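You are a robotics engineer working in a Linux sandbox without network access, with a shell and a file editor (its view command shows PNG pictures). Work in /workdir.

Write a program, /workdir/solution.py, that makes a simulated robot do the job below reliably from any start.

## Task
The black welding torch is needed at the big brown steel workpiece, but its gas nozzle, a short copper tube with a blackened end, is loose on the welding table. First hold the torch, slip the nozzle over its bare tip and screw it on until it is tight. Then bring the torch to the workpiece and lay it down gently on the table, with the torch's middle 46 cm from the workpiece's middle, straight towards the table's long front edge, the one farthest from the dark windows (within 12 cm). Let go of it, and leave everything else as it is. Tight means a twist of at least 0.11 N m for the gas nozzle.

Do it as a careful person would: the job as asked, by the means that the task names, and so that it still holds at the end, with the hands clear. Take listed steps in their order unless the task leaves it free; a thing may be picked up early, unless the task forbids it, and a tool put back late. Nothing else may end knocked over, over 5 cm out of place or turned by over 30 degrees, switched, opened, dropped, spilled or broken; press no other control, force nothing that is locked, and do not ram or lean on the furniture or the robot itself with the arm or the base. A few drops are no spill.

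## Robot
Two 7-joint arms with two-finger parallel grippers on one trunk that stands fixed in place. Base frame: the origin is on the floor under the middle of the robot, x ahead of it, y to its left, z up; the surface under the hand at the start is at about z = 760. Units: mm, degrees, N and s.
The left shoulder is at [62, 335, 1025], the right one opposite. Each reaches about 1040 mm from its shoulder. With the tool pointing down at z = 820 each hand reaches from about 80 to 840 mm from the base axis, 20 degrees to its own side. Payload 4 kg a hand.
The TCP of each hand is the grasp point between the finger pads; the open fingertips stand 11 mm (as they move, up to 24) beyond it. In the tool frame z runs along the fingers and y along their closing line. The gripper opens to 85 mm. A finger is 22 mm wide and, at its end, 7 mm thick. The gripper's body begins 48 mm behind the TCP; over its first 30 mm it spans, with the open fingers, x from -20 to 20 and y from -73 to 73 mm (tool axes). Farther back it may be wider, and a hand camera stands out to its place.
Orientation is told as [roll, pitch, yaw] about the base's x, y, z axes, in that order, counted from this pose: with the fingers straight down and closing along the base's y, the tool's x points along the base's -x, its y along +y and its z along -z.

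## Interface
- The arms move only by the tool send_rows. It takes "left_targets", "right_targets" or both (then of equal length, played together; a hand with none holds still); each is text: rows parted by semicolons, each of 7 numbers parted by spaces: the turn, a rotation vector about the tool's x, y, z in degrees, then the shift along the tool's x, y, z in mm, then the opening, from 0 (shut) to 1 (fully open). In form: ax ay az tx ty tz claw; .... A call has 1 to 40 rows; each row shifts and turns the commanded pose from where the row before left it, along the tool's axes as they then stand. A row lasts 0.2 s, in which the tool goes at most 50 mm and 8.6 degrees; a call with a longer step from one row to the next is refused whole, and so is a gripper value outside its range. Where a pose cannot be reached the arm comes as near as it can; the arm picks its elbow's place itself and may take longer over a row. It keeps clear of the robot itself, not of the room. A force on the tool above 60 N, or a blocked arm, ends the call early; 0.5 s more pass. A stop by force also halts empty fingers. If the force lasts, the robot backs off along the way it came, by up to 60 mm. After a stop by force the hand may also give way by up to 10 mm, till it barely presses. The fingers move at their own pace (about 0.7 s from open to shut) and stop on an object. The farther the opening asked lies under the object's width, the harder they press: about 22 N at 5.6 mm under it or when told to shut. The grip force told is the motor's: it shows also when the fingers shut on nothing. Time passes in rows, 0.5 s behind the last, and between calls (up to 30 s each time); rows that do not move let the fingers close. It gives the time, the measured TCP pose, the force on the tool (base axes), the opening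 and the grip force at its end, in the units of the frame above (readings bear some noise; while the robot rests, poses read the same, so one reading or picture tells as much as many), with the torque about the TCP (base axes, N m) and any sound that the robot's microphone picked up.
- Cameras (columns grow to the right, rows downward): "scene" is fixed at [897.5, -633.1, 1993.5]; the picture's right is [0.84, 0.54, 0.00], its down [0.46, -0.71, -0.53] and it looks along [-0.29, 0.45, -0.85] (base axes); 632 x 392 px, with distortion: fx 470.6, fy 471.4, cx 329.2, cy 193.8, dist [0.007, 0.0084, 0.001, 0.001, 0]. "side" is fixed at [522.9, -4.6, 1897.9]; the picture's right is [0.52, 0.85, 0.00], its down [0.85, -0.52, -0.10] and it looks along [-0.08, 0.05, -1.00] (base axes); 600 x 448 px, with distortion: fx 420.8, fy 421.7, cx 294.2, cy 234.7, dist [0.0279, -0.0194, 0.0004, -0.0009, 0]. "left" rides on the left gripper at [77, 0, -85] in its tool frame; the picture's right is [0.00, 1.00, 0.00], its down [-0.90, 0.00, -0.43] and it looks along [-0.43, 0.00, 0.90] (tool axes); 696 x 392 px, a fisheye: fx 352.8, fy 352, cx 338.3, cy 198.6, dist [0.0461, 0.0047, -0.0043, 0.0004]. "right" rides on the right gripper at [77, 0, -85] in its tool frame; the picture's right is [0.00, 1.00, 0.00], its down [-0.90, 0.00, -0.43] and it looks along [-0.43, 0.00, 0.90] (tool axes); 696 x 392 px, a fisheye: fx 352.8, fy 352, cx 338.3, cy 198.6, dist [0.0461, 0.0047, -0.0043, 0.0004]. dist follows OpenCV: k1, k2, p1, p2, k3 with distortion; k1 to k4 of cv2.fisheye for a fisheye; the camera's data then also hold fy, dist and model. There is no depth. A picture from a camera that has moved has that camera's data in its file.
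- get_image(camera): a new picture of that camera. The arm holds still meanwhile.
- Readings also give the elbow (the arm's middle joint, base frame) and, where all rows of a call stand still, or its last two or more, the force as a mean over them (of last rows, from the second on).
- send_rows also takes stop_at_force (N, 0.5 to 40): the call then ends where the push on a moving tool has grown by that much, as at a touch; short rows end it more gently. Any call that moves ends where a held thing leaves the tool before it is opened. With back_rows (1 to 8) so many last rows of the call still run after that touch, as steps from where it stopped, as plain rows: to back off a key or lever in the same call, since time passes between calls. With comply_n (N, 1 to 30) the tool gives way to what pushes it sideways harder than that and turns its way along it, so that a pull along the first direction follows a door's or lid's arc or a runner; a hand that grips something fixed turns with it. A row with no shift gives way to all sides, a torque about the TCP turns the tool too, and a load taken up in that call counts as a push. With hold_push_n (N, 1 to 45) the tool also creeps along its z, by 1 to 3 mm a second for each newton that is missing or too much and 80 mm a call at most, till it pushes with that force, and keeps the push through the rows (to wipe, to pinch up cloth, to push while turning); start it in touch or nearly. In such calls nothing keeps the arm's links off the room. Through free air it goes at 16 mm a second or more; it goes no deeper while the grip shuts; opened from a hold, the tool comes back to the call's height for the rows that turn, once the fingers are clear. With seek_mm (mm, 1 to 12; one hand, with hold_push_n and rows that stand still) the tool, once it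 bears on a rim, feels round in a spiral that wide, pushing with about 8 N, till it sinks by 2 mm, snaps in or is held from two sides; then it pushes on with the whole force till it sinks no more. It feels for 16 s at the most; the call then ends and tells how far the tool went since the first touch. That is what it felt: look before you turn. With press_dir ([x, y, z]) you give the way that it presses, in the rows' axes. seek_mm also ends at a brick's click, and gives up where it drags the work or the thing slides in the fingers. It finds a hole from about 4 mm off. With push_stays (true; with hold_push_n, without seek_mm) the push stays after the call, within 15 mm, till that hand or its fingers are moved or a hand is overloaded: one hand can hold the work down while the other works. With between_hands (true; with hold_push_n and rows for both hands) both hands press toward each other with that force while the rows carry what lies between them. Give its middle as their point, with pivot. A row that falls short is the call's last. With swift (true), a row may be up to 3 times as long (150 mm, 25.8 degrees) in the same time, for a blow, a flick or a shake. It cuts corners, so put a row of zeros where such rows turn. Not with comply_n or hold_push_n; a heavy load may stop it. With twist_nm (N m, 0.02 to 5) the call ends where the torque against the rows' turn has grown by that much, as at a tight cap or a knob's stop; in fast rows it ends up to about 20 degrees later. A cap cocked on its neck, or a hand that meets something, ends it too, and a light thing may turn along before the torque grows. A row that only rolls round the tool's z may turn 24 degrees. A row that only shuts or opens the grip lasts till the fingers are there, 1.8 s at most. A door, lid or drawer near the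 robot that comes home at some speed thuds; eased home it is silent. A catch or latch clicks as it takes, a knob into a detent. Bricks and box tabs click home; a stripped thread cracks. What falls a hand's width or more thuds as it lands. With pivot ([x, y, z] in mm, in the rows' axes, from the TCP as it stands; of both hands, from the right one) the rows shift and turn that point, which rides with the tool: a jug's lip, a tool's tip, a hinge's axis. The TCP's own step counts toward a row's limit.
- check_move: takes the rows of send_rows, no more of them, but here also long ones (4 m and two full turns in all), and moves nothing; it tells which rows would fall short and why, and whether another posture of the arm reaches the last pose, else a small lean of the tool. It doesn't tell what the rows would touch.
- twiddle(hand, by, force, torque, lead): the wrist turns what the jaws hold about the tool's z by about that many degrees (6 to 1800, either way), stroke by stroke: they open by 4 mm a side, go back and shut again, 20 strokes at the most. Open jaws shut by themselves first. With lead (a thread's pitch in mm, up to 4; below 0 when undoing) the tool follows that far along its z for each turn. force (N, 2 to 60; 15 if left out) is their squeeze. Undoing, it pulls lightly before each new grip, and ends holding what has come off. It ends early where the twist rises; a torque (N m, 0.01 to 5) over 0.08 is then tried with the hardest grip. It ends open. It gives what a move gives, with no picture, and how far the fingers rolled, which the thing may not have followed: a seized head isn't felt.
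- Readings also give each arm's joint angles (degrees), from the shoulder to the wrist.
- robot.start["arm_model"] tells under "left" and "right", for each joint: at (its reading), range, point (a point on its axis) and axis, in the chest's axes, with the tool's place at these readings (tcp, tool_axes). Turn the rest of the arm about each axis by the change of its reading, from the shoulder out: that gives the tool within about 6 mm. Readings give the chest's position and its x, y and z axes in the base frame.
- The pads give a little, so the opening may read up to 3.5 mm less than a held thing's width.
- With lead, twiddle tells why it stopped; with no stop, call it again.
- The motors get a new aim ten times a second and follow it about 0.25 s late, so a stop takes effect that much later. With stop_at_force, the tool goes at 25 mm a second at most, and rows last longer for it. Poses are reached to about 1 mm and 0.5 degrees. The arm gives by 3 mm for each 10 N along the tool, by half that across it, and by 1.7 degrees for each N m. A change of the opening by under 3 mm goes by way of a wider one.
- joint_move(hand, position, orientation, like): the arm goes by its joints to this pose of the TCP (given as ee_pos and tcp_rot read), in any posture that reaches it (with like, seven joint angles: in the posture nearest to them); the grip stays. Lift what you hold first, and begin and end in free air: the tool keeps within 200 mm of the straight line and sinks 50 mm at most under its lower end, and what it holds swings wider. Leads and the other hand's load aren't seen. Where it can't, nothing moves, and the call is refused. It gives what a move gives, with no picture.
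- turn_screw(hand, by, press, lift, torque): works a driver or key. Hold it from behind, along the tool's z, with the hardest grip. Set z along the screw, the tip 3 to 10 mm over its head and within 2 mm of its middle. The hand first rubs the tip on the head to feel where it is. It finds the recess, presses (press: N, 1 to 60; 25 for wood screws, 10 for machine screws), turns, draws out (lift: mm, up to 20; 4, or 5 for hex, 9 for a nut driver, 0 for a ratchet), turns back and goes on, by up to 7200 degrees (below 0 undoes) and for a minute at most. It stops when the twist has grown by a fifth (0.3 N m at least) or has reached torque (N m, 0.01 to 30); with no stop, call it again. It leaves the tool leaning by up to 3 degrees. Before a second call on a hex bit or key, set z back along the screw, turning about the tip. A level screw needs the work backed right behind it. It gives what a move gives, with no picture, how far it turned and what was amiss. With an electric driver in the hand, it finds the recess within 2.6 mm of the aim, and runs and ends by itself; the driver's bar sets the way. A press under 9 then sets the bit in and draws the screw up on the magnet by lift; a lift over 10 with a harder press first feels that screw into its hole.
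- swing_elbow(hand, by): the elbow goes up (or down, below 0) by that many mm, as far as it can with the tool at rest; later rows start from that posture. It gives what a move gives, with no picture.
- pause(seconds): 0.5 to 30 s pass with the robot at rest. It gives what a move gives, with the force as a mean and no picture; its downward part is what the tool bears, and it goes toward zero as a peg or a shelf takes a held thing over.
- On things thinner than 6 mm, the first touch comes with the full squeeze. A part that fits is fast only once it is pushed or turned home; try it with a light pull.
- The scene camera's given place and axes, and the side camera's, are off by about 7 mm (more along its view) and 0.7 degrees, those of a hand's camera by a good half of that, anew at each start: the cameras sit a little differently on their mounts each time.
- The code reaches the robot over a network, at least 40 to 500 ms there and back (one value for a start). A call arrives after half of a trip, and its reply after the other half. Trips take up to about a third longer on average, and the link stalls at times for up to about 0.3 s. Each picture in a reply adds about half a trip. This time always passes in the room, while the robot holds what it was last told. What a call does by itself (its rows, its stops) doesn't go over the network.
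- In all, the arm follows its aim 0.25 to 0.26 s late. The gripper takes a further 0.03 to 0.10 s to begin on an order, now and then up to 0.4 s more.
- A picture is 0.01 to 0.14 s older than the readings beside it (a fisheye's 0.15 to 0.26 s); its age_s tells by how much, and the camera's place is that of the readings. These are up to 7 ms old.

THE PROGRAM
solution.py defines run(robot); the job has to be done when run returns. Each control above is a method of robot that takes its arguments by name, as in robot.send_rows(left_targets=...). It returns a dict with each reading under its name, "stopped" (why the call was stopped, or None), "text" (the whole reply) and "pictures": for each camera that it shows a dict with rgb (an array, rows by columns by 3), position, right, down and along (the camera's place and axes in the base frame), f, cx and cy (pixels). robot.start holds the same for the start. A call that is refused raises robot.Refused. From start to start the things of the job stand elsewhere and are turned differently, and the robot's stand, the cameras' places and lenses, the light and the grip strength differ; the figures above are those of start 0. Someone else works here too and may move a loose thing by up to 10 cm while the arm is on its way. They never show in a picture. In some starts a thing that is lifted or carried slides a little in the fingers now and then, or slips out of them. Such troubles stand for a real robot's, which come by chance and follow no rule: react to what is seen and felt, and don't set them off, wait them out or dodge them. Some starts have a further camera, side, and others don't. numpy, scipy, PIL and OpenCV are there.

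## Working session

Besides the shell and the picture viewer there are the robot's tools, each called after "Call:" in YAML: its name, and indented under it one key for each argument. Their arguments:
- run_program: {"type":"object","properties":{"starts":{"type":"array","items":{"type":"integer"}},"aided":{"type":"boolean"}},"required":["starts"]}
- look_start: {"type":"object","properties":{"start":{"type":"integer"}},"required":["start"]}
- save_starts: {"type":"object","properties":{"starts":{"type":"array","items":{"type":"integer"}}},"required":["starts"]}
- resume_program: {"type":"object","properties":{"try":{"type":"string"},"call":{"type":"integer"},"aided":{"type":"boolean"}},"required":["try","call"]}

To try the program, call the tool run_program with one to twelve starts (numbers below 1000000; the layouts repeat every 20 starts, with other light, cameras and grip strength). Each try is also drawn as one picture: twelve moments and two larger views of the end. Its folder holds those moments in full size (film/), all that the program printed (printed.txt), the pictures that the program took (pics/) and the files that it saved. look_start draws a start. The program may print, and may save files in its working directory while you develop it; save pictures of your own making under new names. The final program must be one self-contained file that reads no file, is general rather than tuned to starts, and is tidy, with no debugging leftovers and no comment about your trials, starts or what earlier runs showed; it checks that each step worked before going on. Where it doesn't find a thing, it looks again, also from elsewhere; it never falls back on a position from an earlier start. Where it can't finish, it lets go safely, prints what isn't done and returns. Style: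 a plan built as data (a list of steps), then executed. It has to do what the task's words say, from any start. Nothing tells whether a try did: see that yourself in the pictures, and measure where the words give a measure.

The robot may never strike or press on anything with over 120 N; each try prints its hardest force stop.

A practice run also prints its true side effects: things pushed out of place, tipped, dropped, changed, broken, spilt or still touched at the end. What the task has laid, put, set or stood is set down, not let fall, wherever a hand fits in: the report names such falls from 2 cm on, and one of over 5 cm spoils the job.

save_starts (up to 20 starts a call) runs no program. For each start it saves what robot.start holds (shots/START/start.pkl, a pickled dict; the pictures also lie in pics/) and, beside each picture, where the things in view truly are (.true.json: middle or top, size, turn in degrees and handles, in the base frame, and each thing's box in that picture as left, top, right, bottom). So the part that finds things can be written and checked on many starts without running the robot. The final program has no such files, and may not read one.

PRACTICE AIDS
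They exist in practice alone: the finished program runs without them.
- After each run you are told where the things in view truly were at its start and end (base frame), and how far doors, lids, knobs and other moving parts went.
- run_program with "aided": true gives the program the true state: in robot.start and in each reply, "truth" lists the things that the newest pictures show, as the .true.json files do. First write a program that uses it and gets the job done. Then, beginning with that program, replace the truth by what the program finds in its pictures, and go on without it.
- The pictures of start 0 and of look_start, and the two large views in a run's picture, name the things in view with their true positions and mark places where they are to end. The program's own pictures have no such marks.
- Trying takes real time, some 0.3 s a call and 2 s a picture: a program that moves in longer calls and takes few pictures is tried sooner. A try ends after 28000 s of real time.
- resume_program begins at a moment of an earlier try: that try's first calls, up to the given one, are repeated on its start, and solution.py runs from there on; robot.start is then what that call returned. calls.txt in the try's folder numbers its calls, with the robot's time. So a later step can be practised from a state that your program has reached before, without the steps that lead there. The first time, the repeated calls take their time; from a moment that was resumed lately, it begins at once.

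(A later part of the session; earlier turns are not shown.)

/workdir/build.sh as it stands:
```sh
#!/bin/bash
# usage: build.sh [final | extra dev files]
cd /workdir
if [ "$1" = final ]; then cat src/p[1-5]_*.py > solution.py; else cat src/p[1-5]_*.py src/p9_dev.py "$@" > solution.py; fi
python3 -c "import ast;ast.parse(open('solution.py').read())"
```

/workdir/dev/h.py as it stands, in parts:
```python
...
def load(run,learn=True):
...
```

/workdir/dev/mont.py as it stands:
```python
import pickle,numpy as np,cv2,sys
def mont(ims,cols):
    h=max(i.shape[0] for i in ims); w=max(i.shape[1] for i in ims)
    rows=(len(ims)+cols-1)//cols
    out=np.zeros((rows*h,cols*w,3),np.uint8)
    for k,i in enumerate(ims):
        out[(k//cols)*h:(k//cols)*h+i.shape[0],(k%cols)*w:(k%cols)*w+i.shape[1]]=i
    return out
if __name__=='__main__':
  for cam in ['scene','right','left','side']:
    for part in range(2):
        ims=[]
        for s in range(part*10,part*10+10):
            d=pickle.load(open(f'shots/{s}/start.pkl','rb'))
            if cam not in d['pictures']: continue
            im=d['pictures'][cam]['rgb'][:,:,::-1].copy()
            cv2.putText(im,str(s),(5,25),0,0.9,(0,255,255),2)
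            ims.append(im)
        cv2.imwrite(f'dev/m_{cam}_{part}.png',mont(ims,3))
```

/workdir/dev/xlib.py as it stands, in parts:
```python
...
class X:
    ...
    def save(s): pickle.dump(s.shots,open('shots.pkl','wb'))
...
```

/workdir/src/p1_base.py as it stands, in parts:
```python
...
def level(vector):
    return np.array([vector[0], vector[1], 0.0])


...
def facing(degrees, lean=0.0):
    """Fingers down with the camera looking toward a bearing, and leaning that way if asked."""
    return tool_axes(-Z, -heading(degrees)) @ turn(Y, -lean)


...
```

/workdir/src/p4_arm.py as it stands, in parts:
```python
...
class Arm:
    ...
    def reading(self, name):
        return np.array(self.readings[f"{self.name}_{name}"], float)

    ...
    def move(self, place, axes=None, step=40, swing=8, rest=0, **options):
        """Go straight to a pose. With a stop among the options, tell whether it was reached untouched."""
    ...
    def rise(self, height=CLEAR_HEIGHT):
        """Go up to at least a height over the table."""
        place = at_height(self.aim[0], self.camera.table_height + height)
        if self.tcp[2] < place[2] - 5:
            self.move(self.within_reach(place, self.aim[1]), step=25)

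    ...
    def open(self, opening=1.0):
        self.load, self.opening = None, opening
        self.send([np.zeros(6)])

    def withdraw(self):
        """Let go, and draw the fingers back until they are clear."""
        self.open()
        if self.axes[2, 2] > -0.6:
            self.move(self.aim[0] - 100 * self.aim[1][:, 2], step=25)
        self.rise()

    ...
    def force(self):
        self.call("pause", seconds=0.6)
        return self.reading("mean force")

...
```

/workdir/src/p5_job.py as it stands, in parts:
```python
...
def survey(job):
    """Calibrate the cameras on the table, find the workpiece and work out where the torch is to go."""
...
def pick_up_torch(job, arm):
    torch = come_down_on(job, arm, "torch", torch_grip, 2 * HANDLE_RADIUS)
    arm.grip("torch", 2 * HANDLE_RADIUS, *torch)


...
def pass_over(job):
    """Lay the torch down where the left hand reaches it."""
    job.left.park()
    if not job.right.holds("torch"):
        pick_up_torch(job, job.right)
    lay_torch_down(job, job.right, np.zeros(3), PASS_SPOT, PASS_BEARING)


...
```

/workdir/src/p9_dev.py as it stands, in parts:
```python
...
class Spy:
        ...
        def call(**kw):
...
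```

```bash
cd /workdir && grep -v "stops so far: [0-9]'\]$" runs/035_start1/printed.txt | sed 's/np.float64//g; s/array//g' | cut -c1-200 | head -170
```

```text
Step: find the nozzle
   # call 61 clock 131.9
   # pic 65 140.6 left G [[596.0, -225.0, 779.0]] mid [498.0, -254.0, 771.0] noz [527.0, -48.0, 771.0] 90
   # find_nozzle None
   # pic 68 147.5 left G [[596.0, -225.0, 779.0]] mid [498.0, -254.0, 771.0] noz [527.0, -48.0, 771.0] 90
   # find_nozzle (([526.36, -47.7 , 771.56]), ([-0.58,  0.82,  0.  ]))
Step: stand the nozzle up
   # call 68 clock 147.5
   # pic 72 162.4 right G [[596.0, -225.0, 779.0]] mid [498.0, -254.0, 771.0] noz [527.0, -48.0, 771.0] 90
   # find_nozzle (([527.45, -48.78, 771.56]), ([-0.56,  0.83,  0.  ]))
   # pic 75 165.7 right G [[596.0, -225.0, 779.0]] mid [498.0, -254.0, 771.0] noz [527.0, -48.0, 771.0] 90
   # find_nozzle (([527.14, -48.76, 771.56]), ([-0.56,  0.83,  0.  ]))
Step: stand the nozzle up
   # call 83 clock 183.8
   # pic 87 200.2 left G [[596.0, -225.0, 779.0]] mid [498.0, -254.0, 771.0] noz [540.0, 66.0, 771.0] 90
   # find_nozzle (([539.85,  65.57, 771.54]), ([-0.9 , -0.43,  0.  ]))
   # pic 90 203.3 left G [[596.0, -225.0, 779.0]] mid [498.0, -254.0, 771.0] noz [540.0, 66.0, 771.0] 90
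   # find_nozzle (([539.81,  65.68, 771.55]), ([-0.9 , -0.43,  0.  ]))
   # 96 219.6 send_rows left ["stopped in row 7 (left hand): the force on the tool changed by as much as was asked; the commanded pose now lies on the row's line, as far along as the tool got"]
Step: take the nozzle
   # call 99 clock 223.7
   # pic 102 229.8 left G [[596.0, -225.0, 779.0]] mid [498.0, -254.0, 771.0] noz [570.0, 78.0, 793.0] 0
   # find_nozzle (([570.47,  78.19, 793.17]), ([0., 0., 1.]))
   # pic 105 233.3 left G [[596.0, -225.0, 779.0]] mid [498.0, -254.0, 771.0] noz [570.0, 78.0, 793.0] 0
   # find_nozzle (([570.35,  77.85, 793.17]), ([0., 0., 1.]))
Trouble: the nozzle slipped out of the left hand
Step: find the nozzle
   # call 110 clock 242.3
   # pic 113 247.1 left G [[596.0, -225.0, 779.0]] mid [498.0, -254.0, 771.0] noz [561.0, 119.0, 771.0] 90
   # find_nozzle (([560.27, 117.09, 771.56]), ([0.17, 0.98, 0.  ]))
Step: stand the nozzle up
   # call 113 clock 247.1
   # pic 116 260.1 left G [[596.0, -225.0, 779.0]] mid [498.0, -254.0, 771.0] noz [561.0, 119.0, 771.0] 90
   # find_nozzle (([561.44, 119.64, 771.56]), ([0.17, 0.98, 0.  ]))
   # pic 119 263.8 left G [[596.0, -225.0, 779.0]] mid [498.0, -254.0, 771.0] noz [561.0, 119.0, 771.0] 90
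   # find_nozzle (([561.16, 119.55, 771.56]), ([0.17, 0.98, 0.  ]))
   # 125 287.9 send_rows left ["stopped in row 8 (left hand): the force on the tool changed by as much as was asked; the commanded pose now lies on the row's line, as far along as the tool got"]
Step: take the nozzle
   # call 128 clock 291.8
   # pic 131 297.9 left G [[596.0, -225.0, 779.0]] mid [498.0, -254.0, 771.0] noz [570.0, 77.0, 793.0] 0
   # find_nozzle (([570.09,  76.99, 793.18]), ([0., 0., 1.]))
   # pic 134 301.7 left G [[596.0, -225.0, 779.0]] mid [498.0, -254.0, 771.0] noz [570.0, 77.0, 793.0] 0
   # find_nozzle (([569.84,  76.9 , 793.19]), ([0., 0., 1.]))
Step: hold the torch
   # call 138 clock 313.9
   # pic 141 320.4 right G [[596.0, -225.0, 779.0]] mid [498.0, -254.0, 771.0] noz [469.0, 187.0, 979.0] 94 noz in left [-2.19 -0.22  5.9 ]
   # find_torch (([ 598.04, -223.5 ,  778.69]), (-141.6), 'bend', (-1.0))
   # pic 144 324.4 right G [[596.0, -225.0, 779.0]] mid [498.0, -254.0, 771.0] noz [469.0, 187.0, 979.0] 94 noz in left [-2.19 -0.22  5.9 ]
   # find_torch (([ 598.21, -223.75,  778.69]), (-141.5), 'bend', (-1.0))
Step: slip the nozzle over the tip
   # call 148 clock 337.2
   # pic 151 339.4 left G [[622.0, -267.0, 952.0]] mid [582.0, -173.0, 956.0] noz [460.0, 94.0, 976.0] 88 noz in left [-1.85  0.07  6.23] torch in right [12.3  -0.32 10.27] ex [-1.   -0.03  0.02] ey [
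   # pic 154 344.6 left G [[622.0, -267.0, 952.0]] mid [581.0, -173.0, 956.0] noz [460.0, 96.0, 979.0] 80 noz in left [-1.71 -0.38  6.4 ] torch in right [12.31 -0.36 10.18] ex [-1.   -0.02  0.02] ey [
   # find_tip (([470.23, -70.81, 953.23]), ([-0.02,  1.  ,  0.08]))
   # pic 157 349.6 left G [[622.0, -267.0, 952.0]] mid [581.0, -173.0, 956.0] noz [468.0, 72.0, 964.0] 82 noz in left [-1.58  0.17  6.37] torch in right [12.31 -0.36 10.18] ex [-1.   -0.02  0.02] ey [
   # find_tip (([470.21, -71.54, 952.46]), ([-0.02,  1.  ,  0.09]))
   # pic 160 354.0 left G [[622.0, -267.0, 952.0]] mid [581.0, -173.0, 956.0] noz [470.0, 71.0, 965.0] 86 noz in left [-1.4  -0.19  6.48] torch in right [12.31 -0.36 10.18] ex [-1.   -0.02  0.02] ey [
   # find_tip (([470.08, -71.81, 952.38]), ([-0.02,  1.  ,  0.09]))
   # find_held_nozzle (([ 1.24,  0.  , 38.72]), ([0.09, 0.  , 1.  ]))
   # feel 32.0 25.0 [0. 0. 0.] -> None [-0.23 -0.27  0.05]
   # feel 9.1 -5.0 [0. 0. 0.] -> 1.3 [-0.36  2.95 -1.51]
   # feel 1.9 8.6 [0. 0. 0.] -> 4.5 [ 1.49 -1.83 -1.39]
Step: screw the nozzle tight
   # call 187 clock 399.4
   # 189 440.9 twiddle left ['fingers rolled: 339.0', 'strokes: 4', 'stopped: the twist at the wrist rose to the torque asked for']
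Step: pass the torch to the left hand
   # call 191 clock 443.6
   # 195 455.7 send_rows right ["stopped in row 9 (right hand): the force on the tool changed by as much as was asked; the commanded pose now lies on the row's line, as far along as the tool got"]
   # 196 457.2 send_rows right ["stopped in row 3 (right hand): the force on the tool changed by as much as was asked; the commanded pose now lies on the row's line, as far along as the tool got"]
   # 197 458.5 send_rows right ["stopped in row 3 (right hand): the force on the tool changed by as much as was asked; the commanded pose now lies on the row's line, as far along as the tool got"]
   # pic 201 462.9 right G [[592.0, 8.0, 779.0]] mid [579.0, 110.0, 774.0] noz [507.0, 270.0, 772.0] 95
   # find_torch (([593.11,   7.73, 778.76]), (120.3), 'bend', (-1.0))
Step: lay the torch down at the workpiece
   # call 201 clock 462.9
   # pic 205 474.4 left G [[592.0, 8.0, 779.0]] mid [579.0, 110.0, 774.0] noz [507.0, 270.0, 772.0] 95
   # find_torch (([593.62,   6.99, 778.73]), (120.2), 'bend', (-1.0))
   # pic 208 478.9 left G [[592.0, 8.0, 779.0]] mid [579.0, 110.0, 774.0] noz [507.0, 270.0, 772.0] 95
   # find_torch (([593.33,   7.45, 778.72]), (120.0), 'bend', (-1.0))
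Trouble: the left arm fell short
Trouble while freeing the hands: the left arm fell short
   # 219 499.5 send_rows left ["stopped in row 9 (left hand): the force on the tool changed by as much as was asked; the commanded pose now lies on the row's line, as far along as the tool got"]
   # pic 223 503.7 left G [[594.0, 5.0, 779.0]] mid [579.0, 106.0, 774.0] noz [504.0, 265.0, 772.0] 95
   # find_torch (([594.71,   4.59, 778.71]), (121.1), 'bend', (-1.0))
Step: lay the torch down at the workpiece
   # call 223 clock 503.7
   # pic 226 508.5 left G [[594.0, 5.0, 779.0]] mid [579.0, 106.0, 774.0] noz [504.0, 265.0, 772.0] 95
   # find_torch (([594.98,   4.13, 778.69]), (121.1), 'bend', (-1.0))
   # pic 229 513.1 left G [[594.0, 5.0, 779.0]] mid [579.0, 106.0, 774.0] noz [504.0, 265.0, 772.0] 95
   # find_torch (([594.74,   4.13, 778.68]), (120.8), 'bend', (-1.0))
Trouble: the left arm fell short
   # 235 526.9 send_rows left ['stops so far: 1', 'stopped in row 1 (left hand): the arm was blocked; the commanded pose is now the measured one']
Trouble while freeing the hands: the left arm was stopped: stopped in row 1 (left hand): the arm was blocked; the commanded pose is now the measured one
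   # 240 535.2 send_rows left ['stops so far: 1', "stopped in row 10 (left hand): the force on the tool changed by as much as was asked; the commanded pose now lies on the row's line, as far along as 
   # pic 244 539.0 left G [[597.0, 6.0, 779.0]] mid [582.0, 107.0, 774.0] noz [506.0, 265.0, 772.0] 95
   # find_torch (([597.89,   5.15, 778.66]), (121.3), 'bend', (-1.0))
Step: lay the torch down at the workpiece
   # call 244 clock 539.0
   # pic 247 543.9 left G [[597.0, 6.0, 779.0]] mid [582.0, 107.0, 774.0] noz [506.0, 265.0, 772.0] 95
   # find_torch (([598.09,   5.31, 778.65]), (121.4), 'bend', (-1.0))
   # pic 250 548.9 left G [[597.0, 6.0, 779.0]] mid [582.0, 107.0, 774.0] noz [506.0, 265.0, 772.0] 95
   # find_torch (([598.11,   4.85, 778.65]), (121.2), 'bend', (-1.0))
   # pic 260 567.8 left G [[772.0, 180.0, 779.0]] mid [773.0, 282.0, 774.0] noz [723.0, 451.0, 772.0] 95
   # find_torch (([730.4 , 293.79, 778.64]), (-70.6), 'bend', (1.0))
Step: lay the torch down at the workpiece
   # call 260 clock 567.8
   # pic 263 582.2 left G [[772.0, 180.0, 779.0]] mid [773.0, 282.0, 774.0] noz [723.0, 451.0, 772.0] 95
   # find_torch (([772.61, 181.03, 778.64]), (112.0), 'bend', (-1.0))
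   # pic 266 590.6 left G [[772.0, 180.0, 779.0]] mid [773.0, 282.0, 774.0] noz [723.0, 451.0, 772.0] 95
   # find_torch (([773.07, 179.93, 778.64]), (111.5), 'bend', (-1.0))
Trouble: the left arm fell short
   # 272 603.1 send_rows left ['stops so far: 2', 'stopped in row 1 (left hand): the arm was blocked; the commanded pose is now the measured one']
Trouble while freeing the hands: the left arm was stopped: stopped in row 1 (left hand): the arm was blocked; the commanded pose is now the measured one
Trouble while freeing the hands: the left arm fell short
   # 276 606.6 send_rows left ['stops so far: 3', 'stopped in row 1 (left hand): the arm was blocked; the commanded pose is now the measured one']
Trouble while freeing the hands: the left arm was stopped: stopped in row 1 (left hand): the arm was blocked; the commanded pose is now the measured one
Trouble while freeing the hands: the left arm fell short
   # result False goal [845.47 348.99 760.28] clock 612.1 calls 281
   # calib left [-1.45  2.06 -4.52  0.31 -0.83  0.26] [494.6  104.81  -0.04 760.14]
   # calib right [-1.81  2.67 -7.74 -0.22  0.05  0.29] [494.71 105.01  -0.04 760.26]
```

View /workdir/runs/035_start1/film.png

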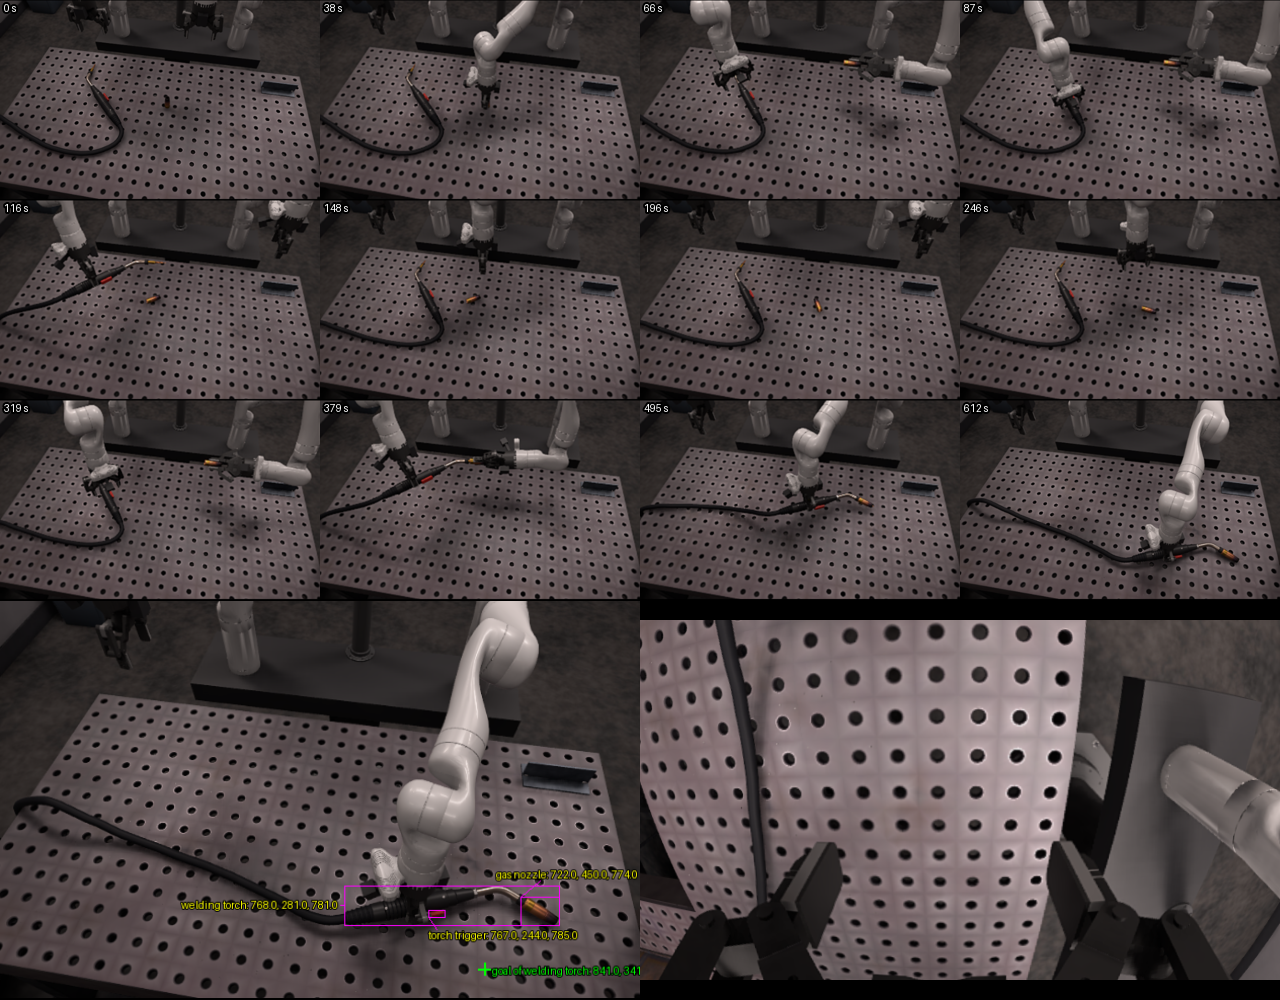

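```bash
cd /workdir && awk '$1>=209 && $1<=281' runs/035_start1/log.txt | grep -v "pause\|get_image\| right p" | sed "s/\['stops so far: .'\]//; s/T\[[^]]*\]//" | cut -c1-250; cat dev/arm.py
```

```text
209 484.1 send_rows left p[583.9, 21.0, 781.4] r[0.1, 0.0, 120.2] F[0.2, 0.4, -0.4]  w69.0,84.6 J[29.0, 55.4, -2.9, 68.0, 2.8, 56.7, 27.6] E[366.0, 168.1, 1267.0] []
210 485.9 send_rows left p[584.3, 20.5, 783.2] r[-0.1, -0.1, 120.4] F[-0.23, 0.12, 1.53]  w37.3,84.6 J[29.2, 55.4, -2.8, 67.9, 2.9, 56.8, 27.3] E[363.5, 163.1, 1264.5] []
211 486.9 send_rows left p[584.7, 19.5, 821.9] r[0.0, 0.1, 120.7] F[0.7, -1.6, -9.3]  w37.3,84.6 J[29.0, 52.4, -3.1, 66.2, 2.7, 61.3, 27.2] E[354.7, 174.3, 1280.1] []
212 490.0 send_rows left p[762.9, 259.5, 821.7] r[1.1, -0.1, 104.8] F[-0.1, -8.1, -10.4]  w36.7,84.6 J[4.3, 71.8, -6.9, 23.2, 6.2, 86.3, 68.2] E[457.8, 303.3, 1158.9] []
214 491.6 send_rows left p[757.3, 261.2, 811.7] r[1.7, -0.9, 104.7] F[-0.1, -8.6, -9.8]  w37.0,84.6 J[4.4, 71.7, -6.7, 25.3, 6.6, 85.1, 68.0] E[458.0, 309.1, 1157.9] []
215 494.7 send_rows left p[591.4, 28.8, 845.5] r[-1.5, 0.8, 120.9] F[0.4, -0.5, -10.4]  w37.0,84.6 J[28.2, 50.0, -3.6, 66.6, 4.2, 62.0, 26.6] E[348.4, 183.5, 1293.4] []
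217 496.3 send_rows left p[584.0, 21.5, 826.9] r[-0.1, -0.2, 120.4] F[-0.4, 0.4, -9.3]  w37.0,84.6 J[28.6, 52.1, -4.1, 66.0, 3.9, 62.2, 26.7] E[351.9, 175.8, 1279.9] []
218 497.1 send_rows left p[584.0, 22.6, 817.1] r[-0.3, -0.8, 120.5] F[0.4, 0.7, -7.4]  w37.0,84.6 J[28.8, 53.0, -3.8, 66.0, 4.2, 61.7, 26.3] E[356.6, 173.4, 1277.2] []
219 499.5 send_rows left p[585.3, 19.8, 790.9] r[0.0, -0.3, 120.3] F[0.9, -0.3, -4.3]  w37.0,84.6 J[28.6, 55.1, -4.1, 66.8, 4.1, 58.4, 26.5] E[367.0, 170.2, 1266.1] ["stopped in row 9 (left hand): the force on the tool changed by as much as was asked
220 501.1 send_rows left p[584.5, 19.3, 790.7] r[-0.1, -0.2, 120.4] F[0.2, 0.26, -0.84]  w85.1,84.6 J[28.7, 55.0, -4.1, 67.1, 4.1, 58.1, 26.4] E[367.0, 170.2, 1266.1] []
221 502.7 send_rows left p[586.0, 19.5, 911.0] r[-0.1, -0.2, 120.4] F[1.4, -0.2, 0.0]  w85.1,84.6 J[28.4, 47.7, -4.8, 58.8, 3.8, 73.8, 26.9] E[334.6, 187.6, 1308.0] []
224 507.5 joint_move left p[607.0, -16.2, 923.2] r[-0.1, -0.2, 120.9] F[-0.4, -0.2, -1.3]  w85.1,84.6 J[31.9, 53.2, -1.0, 45.0, 0.9, 82.0, 26.4] E[348.2, 158.0, 1276.6] []
227 512.1 send_rows left p[586.9, 18.0, 837.6] r[0.1, 0.2, 120.9] F[0.7, 0.8, 0.3]  w85.1,84.6 J[29.6, 51.7, -1.7, 64.5, 1.3, 63.8, 27.8] E[350.7, 170.3, 1284.1] []
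230 519.0 send_rows left p[586.0, 21.0, 779.5] r[0.1, 0.1, 121.3] F[0.9, -0.5, 0.7]  w69.0,84.6 J[29.4, 55.7, -1.7, 67.7, 1.5, 56.6, 27.5] E[364.9, 165.4, 1261.4] []
231 520.7 send_rows left p[586.8, 20.4, 783.0] r[-0.1, 0.3, 121.0] F[-0.85, 0.72, 3.81]  w37.5,84.6 J[29.5, 55.4, -1.7, 67.7, 1.6, 56.6, 27.7] E[363.8, 164.3, 1266.8] []
232 521.7 send_rows left p[584.7, 19.2, 823.1] r[0.0, 0.5, 121.3] F[0.6, -2.0, -10.5]  w37.2,84.6 J[29.5, 52.1, -1.9, 66.7, 1.5, 60.8, 27.2] E[350.4, 168.9, 1283.7] []
233 524.8 send_rows left p[762.4, 262.2, 816.3] r[1.4, 0.1, 104.6] F[-1.7, -7.1, -9.9]  w36.6,84.6 J[4.1, 72.0, -6.1, 23.7, 5.2, 85.7, 68.9] E[460.6, 306.6, 1155.3] []
235 526.9 send_rows left p[755.8, 258.1, 811.6] r[2.3, -0.4, 104.6] F[-0.6, -5.3, -8.6]  w36.6,84.6 J[4.5, 71.9, -6.0, 24.8, 5.3, 85.7, 68.4] E[459.7, 303.6, 1156.5] ['stops so far: 1', 'stopped in row 1 (left hand): the arm was blocked; the commande
237 528.4 send_rows left p[750.9, 260.1, 810.9] r[3.0, -0.7, 104.4] F[-0.6, -5.8, -9.1]  w36.6,84.6 J[4.4, 71.7, -6.0, 25.4, 5.3, 86.1, 68.6] E[458.8, 306.3, 1156.7] 
238 531.5 send_rows left p[589.5, 22.8, 832.3] r[-0.5, 0.7, 121.4] F[-0.3, -0.3, -9.8]  w37.1,84.6 J[28.6, 51.5, -2.9, 66.1, 2.7, 61.6, 26.9] E[353.3, 176.1, 1289.9] 
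239 532.2 send_rows left p[589.9, 23.0, 821.9] r[-0.8, 0.1, 121.4] F[0.4, -0.1, -6.7]  w37.1,84.6 J[29.1, 52.6, -2.6, 65.8, 3.1, 61.3, 26.5] E[351.7, 172.9, 1281.9] 
240 535.2 send_rows left p[587.4, 20.9, 787.3] r[-1.1, -0.3, 121.3] F[1.1, 1.9, -5.2]  w37.1,84.6 J[29.7, 55.1, -2.3, 67.4, 3.5, 57.2, 25.8] E[362.7, 164.6, 1264.1] ['stops so far: 1', "stopped in row 10 (left hand): the force on the tool changed by 
241 536.4 send_rows left p[587.2, 21.0, 787.2] r[-0.4, 0.5, 121.0] F[0.2, -0.3, -0.63]  w84.9,84.6 J[28.9, 54.9, -3.0, 68.0, 3.1, 56.5, 26.7] E[364.9, 168.5, 1266.7] 
242 538.0 send_rows left p[588.6, 24.5, 910.7] r[-0.5, 0.6, 121.0] F[0.0, 0.2, 0.0]  w84.9,84.6 J[28.3, 46.9, -3.7, 60.4, 2.9, 72.0, 27.3] E[332.5, 187.9, 1311.9] 
245 542.9 joint_move left p[610.3, -15.2, 922.7] r[0.0, 0.0, 121.3] F[0.2, -0.6, -0.1]  w84.9,84.6 J[31.7, 53.5, -0.8, 44.3, 0.7, 82.2, 26.4] E[350.8, 159.1, 1279.3] 
248 547.8 send_rows left p[590.5, 18.9, 838.8] r[0.0, 0.0, 121.3] F[0.1, -0.4, -0.8]  w84.9,84.6 J[29.6, 51.9, -1.4, 63.7, 1.2, 64.3, 27.7] E[349.2, 173.5, 1280.8] 
251 554.1 send_rows left p[591.0, 19.3, 783.1] r[0.0, 0.0, 121.3] F[-0.1, 0.1, 1.0]  w68.9,84.6 J[29.6, 56.1, -1.4, 66.0, 1.4, 57.9, 27.6] E[366.6, 161.0, 1257.3] 
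252 555.8 send_rows left p[590.7, 18.7, 782.8] r[0.1, 0.0, 121.4] F[-0.94, -1.3, 0.29]  w37.4,84.6 J[29.5, 56.2, -1.5, 65.9, 1.4, 58.0, 27.5] E[366.6, 161.0, 1257.3] 
253 556.7 send_rows left p[589.7, 19.7, 823.3] r[0.2, 0.1, 121.5] F[0.2, -2.7, -11.4]  w37.2,84.6 J[29.3, 52.9, -1.7, 64.8, 1.4, 62.3, 27.5] E[355.1, 168.6, 1281.8] 
254 559.9 send_rows left p[761.3, 263.0, 827.3] r[0.8, 0.1, 104.9] F[-0.8, -8.0, -10.2]  w37.2,84.6 J[4.0, 70.1, -5.9, 25.8, 5.2, 84.8, 68.5] E[455.0, 307.9, 1170.3] 
255 560.7 send_rows left p[760.8, 263.5, 813.9] r[0.6, -0.5, 105.0] F[-1.3, -7.6, -9.5]  w37.2,84.6 J[4.3, 70.6, -5.6, 27.1, 5.5, 83.1, 68.2] E[456.4, 306.2, 1166.1] 
256 563.0 send_rows left p[764.9, 263.1, 794.2] r[-0.4, -0.3, 105.0] F[-0.7, -7.7, -4.4]  w37.2,84.6 J[4.3, 71.1, -5.5, 29.7, 5.7, 79.0, 67.8] E[458.7, 304.1, 1161.3] 
257 565.1 send_rows left p[764.7, 260.0, 796.2] r[-0.4, 0.0, 105.3] F[-0.41, -1.6, -1.53]  w85.1,84.6 J[4.4, 70.9, -5.6, 29.8, 5.6, 79.0, 67.4] E[457.8, 306.1, 1162.3] 
258 566.7 send_rows left p[749.9, 271.8, 908.3] r[0.1, 0.0, 105.3] F[-0.5, 0.2, -0.3]  w85.1,84.6 J[3.6, 64.3, -5.9, 24.1, 5.3, 91.8, 68.7] E[439.2, 310.2, 1205.2] 
261 581.1 joint_move left p[722.8, 316.0, 922.9] r[0.0, -0.1, -70.6] F[0.2, 0.1, -0.1]  w85.1,84.6 J[2.9, 56.0, 6.0, 39.0, -5.1, 85.1, -108.5] E[410.6, 318.5, 1261.1] 
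264 589.6 send_rows left p[764.8, 196.8, 838.2] r[0.2, -0.2, 111.9] F[-1.1, -0.4, -0.1]  w85.1,84.6 J[8.8, 74.7, -17.4, 14.6, 16.8, 91.7, 55.0] E[458.6, 273.6, 1137.9] 
267 597.6 send_rows left p[767.0, 195.4, 782.6] r[0.2, -0.2, 111.5] F[-0.2, -0.1, 0.0]  w69.6,84.6 J[8.3, 77.1, -17.1, 19.4, 16.8, 84.7, 54.5] E[467.1, 278.6, 1123.5] 
268 599.3 send_rows left p[766.5, 195.3, 783.1] r[0.0, -0.1, 111.6] F[-1.69, -0.46, 0.24]  w38.0,84.6 J[8.2, 76.4, -17.1, 20.9, 16.8, 83.7, 54.2] E[465.6, 274.4, 1127.0] 
269 600.3 send_rows left p[750.5, 194.0, 807.3] r[1.1, -0.3, 111.4] F[-0.4, -4.1, -10.1]  w37.3,84.6 J[7.5, 72.1, -17.5, 26.5, 16.3, 83.5, 53.4] E[455.2, 283.1, 1157.8] 
271 601.8 send_rows left p[746.9, 195.7, 810.5] r[1.9, -0.8, 111.4] F[-0.9, -3.8, -9.1]  w37.3,84.6 J[7.6, 72.3, -17.5, 25.4, 16.2, 85.3, 53.6] E[456.5, 280.9, 1158.4] 
272 603.1 send_rows left p[747.3, 195.9, 802.7] r[1.8, -0.9, 111.5] F[-0.4, -2.4, -7.8]  w37.3,84.6 J[7.6, 72.8, -17.0, 25.8, 16.0, 84.5, 53.5] E[459.7, 282.9, 1153.5] ['stops so far: 2', 'stopped in row 1 (left hand): the arm was blocked; the comman
274 604.6 send_rows left p[739.9, 197.2, 803.5] r[3.3, -1.2, 111.5] F[0.7, -4.3, -9.5]  w37.3,84.6 J[7.4, 72.7, -17.3, 25.9, 15.6, 85.8, 53.7] E[459.6, 285.6, 1153.0] 
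276 606.6 send_rows left p[731.1, 197.7, 804.5] r[4.4, -2.3, 111.6] F[0.2, -3.4, -10.1]  w37.3,84.6 J[7.7, 72.6, -16.9, 25.9, 15.4, 87.4, 53.4] E[458.2, 281.8, 1154.3] ['stops so far: 3', 'stopped in row 1 (left hand): the arm was blocked; the comman
278 608.2 send_rows left p[726.6, 197.2, 812.5] r[5.2, -2.0, 111.7] F[-0.4, -3.6, -10.4]  w37.3,84.6 J[7.4, 71.9, -17.2, 26.3, 14.9, 88.3, 53.4] E[458.7, 286.6, 1158.6] 
279 609.2 send_rows left p[753.4, 197.2, 819.8] r[0.7, -0.2, 111.3] F[-0.7, -3.9, -9.8]  w37.3,84.6 J[7.6, 71.5, -16.7, 25.3, 15.7, 84.8, 54.0] E[455.4, 281.9, 1161.4] 
280 610.0 send_rows left p[752.7, 197.3, 812.2] r[0.9, -0.3, 111.4] F[0.1, -4.0, -9.7]  w37.3,84.6 J[7.6, 72.0, -16.6, 25.6, 15.6, 84.3, 53.9] E[456.9, 282.8, 1153.8] 
281 612.1 send_rows left p[759.2, 196.3, 799.7] r[-0.7, -0.7, 111.5] F[-0.8, -4.3, -6.7]  w37.3,84.6 J[8.1, 72.7, -15.8, 26.2, 16.2, 81.9, 53.3] E[457.8, 278.9, 1150.1] 
import pickle,numpy as np
from scipy.spatial.transform import Rotation as Rot
from scipy.optimize import least_squares
np.set_printoptions(precision=1,suppress=True,linewidth=160)
st=pickle.load(open('/workdir/shots/0/start.pkl','rb')); C=np.array(st['chest position'])
R0=np.diag([-1.,1.,-1.])
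def rpy(r,p,y): return Rot.from_euler('xyz',[r,p,y],degrees=True).as_matrix()@R0
def unit(v): v=np.asarray(v,float); return v/np.linalg.norm(v)
def rot(axis,deg): return Rot.from_rotvec(unit(axis)*np.radians(deg)).as_matrix()
def frame(z,x):
    z=unit(z); x=unit(np.asarray(x,float)-z*np.dot(x,z)); return np.column_stack([x,np.cross(z,x),z])
def fk(h,q):
    m=st['arm_model'][h]; R=np.eye(3); t=np.zeros(3); pts=[]
    for a,p,q0,qi in zip(m['axis'],m['point'],m['at'],q):
        p=np.array(p); pts.append(R@p+t+C); Q=rot(a,qi-q0); t=R@(p-Q@p)+t; R=R@Q
    return R@m['tcp']+t+C,R@np.array(m['tool_axes']).T,pts
def ik(h,p,R,q0,ez=None):
    rg=np.array(st['arm_model'][h]['range'])
    def res(q):
        a,A,pts=fk(h,q); r=[*(a-p),*(np.degrees(Rot.from_matrix(A@R.T).as_rotvec())*5),*((q-q0)*0.01)]
        if ez is not None: r.append((pts[3][2]-ez)*0.05)
        return r
    r=least_squares(res,np.clip(q0,rg[:,0]+1,rg[:,1]-1),bounds=(rg[:,0],rg[:,1])); return r.x,np.linalg.norm(r.fun[:6]),fk(h,r.x)[2][3]
if __name__=='__main__':
    q0=np.array(st['arm_model']['left']['at'])
    print(fk('left',[-34.0,108.4,-95.8,111.6,63.6,21.3,168.8]))
    for z in (950,1020):
      for back in (0,170):
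        t=unit([0,1,0.09]); L=frame(-t,[0,0,1])
        for ez in (1000,1150,1300,1400):
            print(z,back,ez,*ik('left',np.array([470,-36,z])+t*back,L,np.array([-30,60,-50,110,0,50,50.]),ez))
    for s in range(20):
        d=pickle.load(open(f'/workdir/shots/{s}/start.pkl','rb')); print(s,d['left_ee_pos'],d['left_joint angles'],d['right_ee_pos'],d['right_joint angles'],d['left_tcp_rot'],d['chest position'])
```

```bash
cd /workdir && ls runs/035_start1/pics | tail -12 && python3 - <<'E'
import pickle,numpy as np,sys
sys.path.insert(0,'dev')
from mont import mont
from PIL import Image
D=pickle.load(open('runs/035_start1/shots.pkl','rb'))
S={s['n']:s for s in D['shots']}
g=lambda im:(255*(im/255.)**0.6).astype(np.uint8)
st=pickle.load(open('shots/1/start.pkl','rb'))
print(st['pictures'].keys())
Image.fromarray(mont([g(S[260]['pic']['rgb']),g(S[263]['pic']['rgb']),g(S[244]['pic']['rgb']),g(st['pictures']['scene']['rgb'])],2)).save('dev/a.png')
E
```

```text
284_left.json
284_left.png
287_left.json
287_left.png
290_left.json
290_left.png
301_left.json
301_left.png
304_left.json
304_left.png
308_left.json
308_left.png
dict_keys(['scene', 'right', 'left', 'side'])
```

View /workdir/dev/a.png

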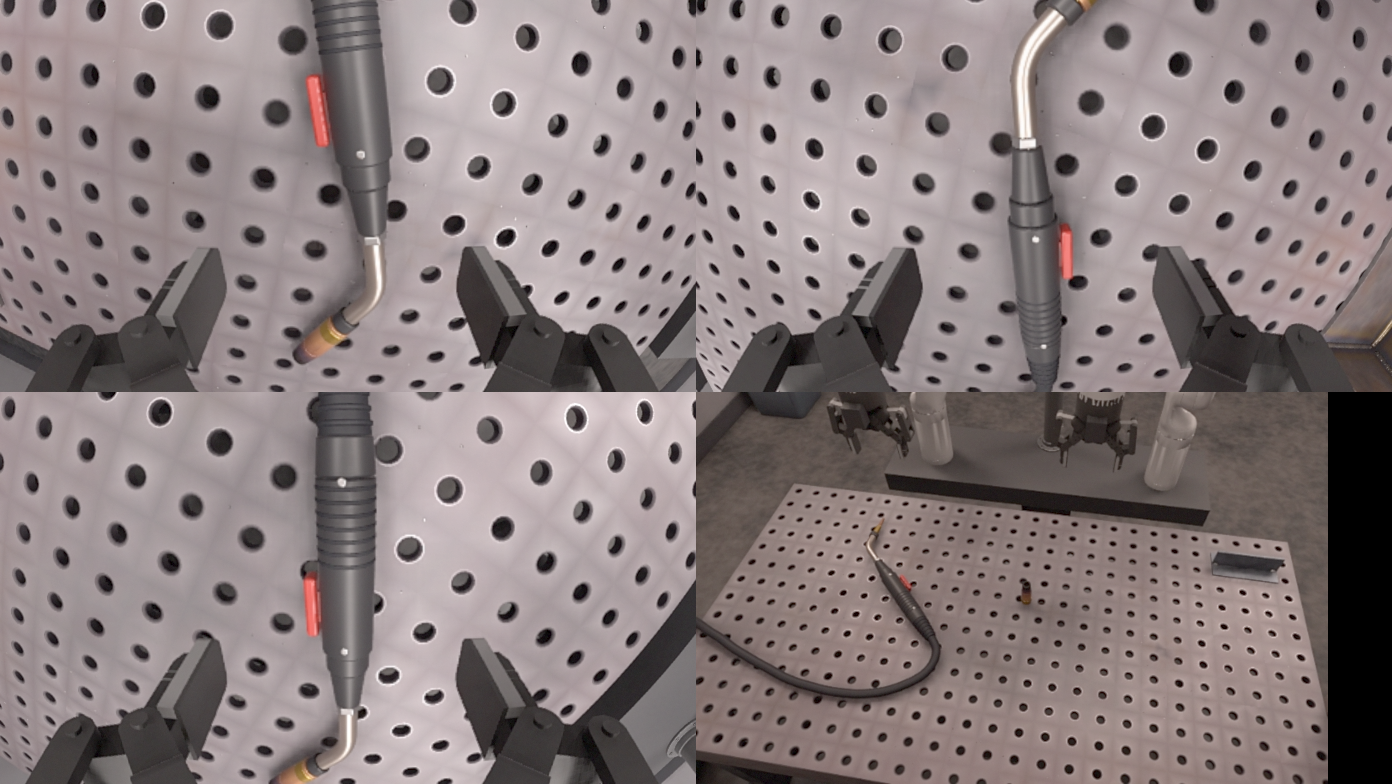

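```bash
cd /workdir && cat > dev/e8.py <<'E'
def experiment(job):
    survey(job); job.tight = True
    pass_over(job); L = job.left
    pick_up_torch(job, L); L.rise(62)
    def go(x, y, z, way=105, tag=''):
        ax = facing(way); p = np.array([x, y, z], float)
        try: L.move(p, ax, step=25, swing=5)
        except Trouble as t: print('TR', t)
        L.aim = (p, ax)
        F = L.force(); print(tag, 'cmd', p, 'rad', round(np.linalg.norm(level(p - L.shoulder))), 'err', L.tcp - p, 'F', F, 'T', L.reading('ft_torque'), 'w', L.width)
    gy = job.goal[1] - 86
    for y in (100, 180, gy, gy + 50, gy + 100, gy + 150, gy + 100, gy + 50, gy): go(670, y, 825)
    L.call('get_image', camera='scene')
    for way in (95, 115, 105): go(670, gy, 825, way, f'way {way}')
    for x in (700, 715, 730, 745):
        go(x, gy, 810); go(x, gy, 835)
    go(700, gy, 815)
    L.move(np.array([700, gy, 783.]), step=4, stop_at_force=12); print('down', L.tcp, L.force())
    r = L.move(np.array([765, gy, L.aim[0][2]]), step=10, stop_at_force=15); print('slid', r, L.tcp, L.force())
    L.call('get_image', camera='scene')
    L.withdraw(); L.call('get_image', camera='scene')
E
./build.sh dev/e8.py
```

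```text
(no output)
```

Call:
run_program:
  starts: [1,0]
  aided: true

```text
start 1: the program ran to its end; ended at 48 s after 20 calls; force stops 0; side effects: none; picture: runs/036_start1/film.png
truly, at the start (base frame, mm): welding torch middle [521.0, -277.0, 771.0], turned -90.0 degrees; welding table top [736.0, -22.0, 760.0], turned -90.0 degrees; torch trigger middle [556.0, -263.0, 774.0], slid to -0.0 (shut 0.0, open 4.0); gas nozzle middle [550.0, 20.0, 793.0], turned -90.0 degrees
truly, at the end (base frame, mm): welding torch middle [515.0, -227.0, 771.0], turned -101.0 degrees; welding table top [736.0, -22.0, 760.0], turned -90.0 degrees; torch trigger middle [552.0, -220.0, 774.0], slid to -0.0 (shut 0.0, open 4.0); gas nozzle middle [550.0, 20.0, 793.0], turned -90.0 degrees; tee joint test piece middle [370.0, 520.0, 785.0], turned -90.0 degrees
truly, parts that move: torch trigger slides from 0 (shut) to 4 (open) mm: -0 at the start, -0 to -0 on the way, -0 at the end
5.0, -237.0, 779.0]] mid [521.0, -277.0, 771.0] noz [550.0, 20.0, 793.0] 0
   # find_nozzle (array([550.04,  16.1 , 793.06]), array([0., 0., 1.]))
   # find_torch None
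   # find_torch (array([ 618.28, -241.92,  778.56]), np.float64(-134.6), 'bend', np.float64(-1.0))
   # pic 13 34.8 right G [[615.0, -237.0, 779.0]] mid [521.0, -277.0, 771.0] noz [550.0, 20.0, 793.0] 0
   # find_torch (array([ 617.  , -238.83,  778.56]), np.float64(-135.0), 'bend', np.float64(-1.0))
   # pic 16 38.5 right G [[615.0, -237.0, 779.0]] mid [521.0, -277.0, 771.0] noz [550.0, 20.0, 793.0] 0
   # find_torch (array([ 616.45, -238.98,  778.56]), np.float64(-135.1), 'bend', np.float64(-1.0))
   # 20 48.5 send_rows right ['stopped in row 8 (right hand): the held thing left the tool; the commanded pose is now the measured one']
Traceback (most recent call last):
  File "solution.py", line 1220, in run
    print('   # result', globals().get('experiment', work)(job), 'goal', job.goal, 'clock', job.left.readings['clock'], 'calls', spy.n)
                         ~~~~~~~~~~~~~~~~~~~~~~~~~~~~~~~~~^^^^^
  File "solution.py", line 1228, in experiment
    pass_over(job); L = job.left
    ~~~~~~~~~^^^^^
  File "solution.py", line 1041, in pass_over
    lay_torch_down(job, job.right, np.zeros(3), PASS_SPOT, PASS_BEARING)
    ~~~~~~~~~~~~~~^^^^^^^^^^^^^^^^^^^^^^^^^^^^^^^^^^^^^^^^^^^^^^^^^^^^^^
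  File "solution.py", line 857, in lay_torch_down
    carry_torch(arm, point, at_height(place, job.table + CARRY_HEIGHT), way, -TORCH_LEAN)
    ~~~~~~~~~~~^^^^^^^^^^^^^^^^^^^^^^^^^^^^^^^^^^^^^^^^^^^^^^^^^^^^^^^^^^^^^^^^^^^^^^^^^^
  File "solution.py", line 851, in carry_torch
    arm.move(arm.within_reach(place, axes), axes, step=25, swing=5)
    ~~~~~~~~^^^^^^^^^^^^^^^^^^^^^^^^^^^^^^^^^^^^^^^^^^^^^^^^^^^^^^^
  File "solution.py", line 615, in move
    if not self.send(rows + [np.zeros(6)] * rest, **options):
           ~~~~~~~~~^^^^^^^^^^^^^^^^^^^^^^^^^^^^^^^^^^^^^^^^
  File "solution.py", line 601, in send
    if self.call("send_rows", **{f"{self.name}_targets": text}, **options)["stopped"]:
       ~~~~~~~~~^^^^^^^^^^^^^^^^^^^^^^^^^^^^^^^^^^^^^^^^^^^^^^^^^^^^^^^^^^
  File "solution.py", line 594, in call
    raise Trouble(f"the {arm.load.name} slipped out of the {arm.name} hand")
<run_path>.Trouble: the torch slipped out of the right hand
   # calib left [-2.13 -1.03 -4.75  0.36 -0.82  0.29] [494.76 101.74  -0.07 760.06]
   # calib right [-6.16  6.05 -8.02  0.37 -0.27  0.22] [494.76 101.74  -0.07 760.06]

start 0: the program ran to its end; ended at 152 s after 80 calls; force stops 0; side effects: torch is still touched; torch trigger is still touched; picture: runs/036_start0/film.png
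truly, at the start (base frame, mm): welding torch middle [471.0, -327.0, 771.0], turned -90.0 degrees; welding table top [686.0, -72.0, 760.0], turned -90.0 degrees; torch trigger middle [506.0, -313.0, 774.0], slid to -0.0 (shut 0.0, open 4.0); gas nozzle middle [500.0, -30.0, 793.0], turned -90.0 degrees
truly, at the end (base frame, mm): welding torch middle [715.0, 234.0, 787.0], turned 149.0 degrees; welding table top [686.0, -72.0, 760.0], turned -90.0 degrees; torch trigger middle [710.0, 197.0, 791.0], slid to -0.0 (shut 0.0, open 4.0); gas nozzle middle [513.0, -1.0, 771.0], turned -23.0 degrees
truly, parts that move: torch trigger slides from 0 (shut) to 4 (open) mm: -0 at the start, -0 to 0.1 on the way, -0 at the end
9.85] T [ 0.18 -0.06  0.13] w 38.0
   # 66 132.9 send_rows left ['stops so far: 3']
TR the left arm fell short
   # 67 134.3 pause left ['stops so far: 3']
 cmd [715.  334.3 810. ] rad 655 err [  -3.9 -165.3   30. ] F [-0.04 -2.97 -9.91] T [ 0.08 -0.04  0.16] w 38.0
   # 68 135.3 send_rows left ['stops so far: 3']
TR the left arm fell short
   # 69 136.7 pause left ['stops so far: 3']
 cmd [715.  334.3 835. ] rad 655 err [  -2.5 -159.5   29.3] F [ -0.53  -4.14 -10.  ] T [ 0.18 -0.02  0.11] w 38.0
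   # 70 137.9 send_rows left ['stops so far: 3']
TR the left arm fell short
   # 71 139.3 pause left ['stops so far: 3']
 cmd [730.  334.3 810. ] rad 670 err [  -2.9 -165.6   30.1] F [-0.17 -3.58 -9.46] T [ 0.13 -0.03  0.14] w 38.0
   # 72 140.5 send_rows left ['stops so far: 3']
TR the left arm fell short
   # 73 141.9 pause left ['stops so far: 3']
 cmd [730.  334.3 835. ] rad 670 err [  -2.7 -160.3   28.2] F [ -0.49  -4.46 -10.22] T [ 0.13 -0.04  0.07] w 38.0
   # 74 143.1 send_rows left ['stops so far: 3']
TR the left arm fell short
   # 75 144.4 pause left ['stops so far: 3']
 cmd [745.  334.3 810. ] rad 685 err [  -3.4 -167.2   28.5] F [-0.43 -3.43 -9.63] T [0.12 0.01 0.14] w 38.0
   # 76 145.5 send_rows left ['stops so far: 3']
TR the left arm fell short
   # 77 146.8 pause left ['stops so far: 3']
 cmd [745.  334.3 835. ] rad 685 err [  -2.8 -161.6   27.3] F [-0.41 -4.75 -9.7 ] T [ 0.14 -0.03  0.04] w 38.0
   # 78 148.0 send_rows left ['stops so far: 3']
TR the left arm fell short
   # 79 149.4 pause left ['stops so far: 3']
 cmd [700.  334.3 815. ] rad 640 err [  -4.1 -164.7   28.4] F [ 0.09 -2.79 -9.52] T [ 0.11 -0.05  0.25] w 38.0
   # 80 151.7 send_rows left ['stops so far: 3']
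Traceback (most recent call last):
  File "solution.py", line 1220, in run
    print('   # result', globals().get('experiment', work)(job), 'goal', job.goal, 'clock', job.left.readings['clock'], 'calls', spy.n)
                         ~~~~~~~~~~~~~~~~~~~~~~~~~~~~~~~~~^^^^^
  File "solution.py", line 1243, in experiment
    L.move(np.array([700, gy, 783.]), step=4, stop_at_force=12); print('down', L.tcp, L.force())
    ~~~~~~^^^^^^^^^^^^^^^^^^^^^^^^^^^^^^^^^^^^^^^^^^^^^^^^^^^^^
  File "solution.py", line 623, in move
    raise Trouble(f"the {self.name} arm fell short")
<run_path>.Trouble: the left arm fell short
   # calib left [-1.94 -0.32  2.34 -0.23 -0.08 -0.61] [596.83 105.28   0.   760.86]
   # calib right [-5.49  4.24 -0.46  0.19 -0.42  0.12] [597.34 103.58   0.01 761.11]
```

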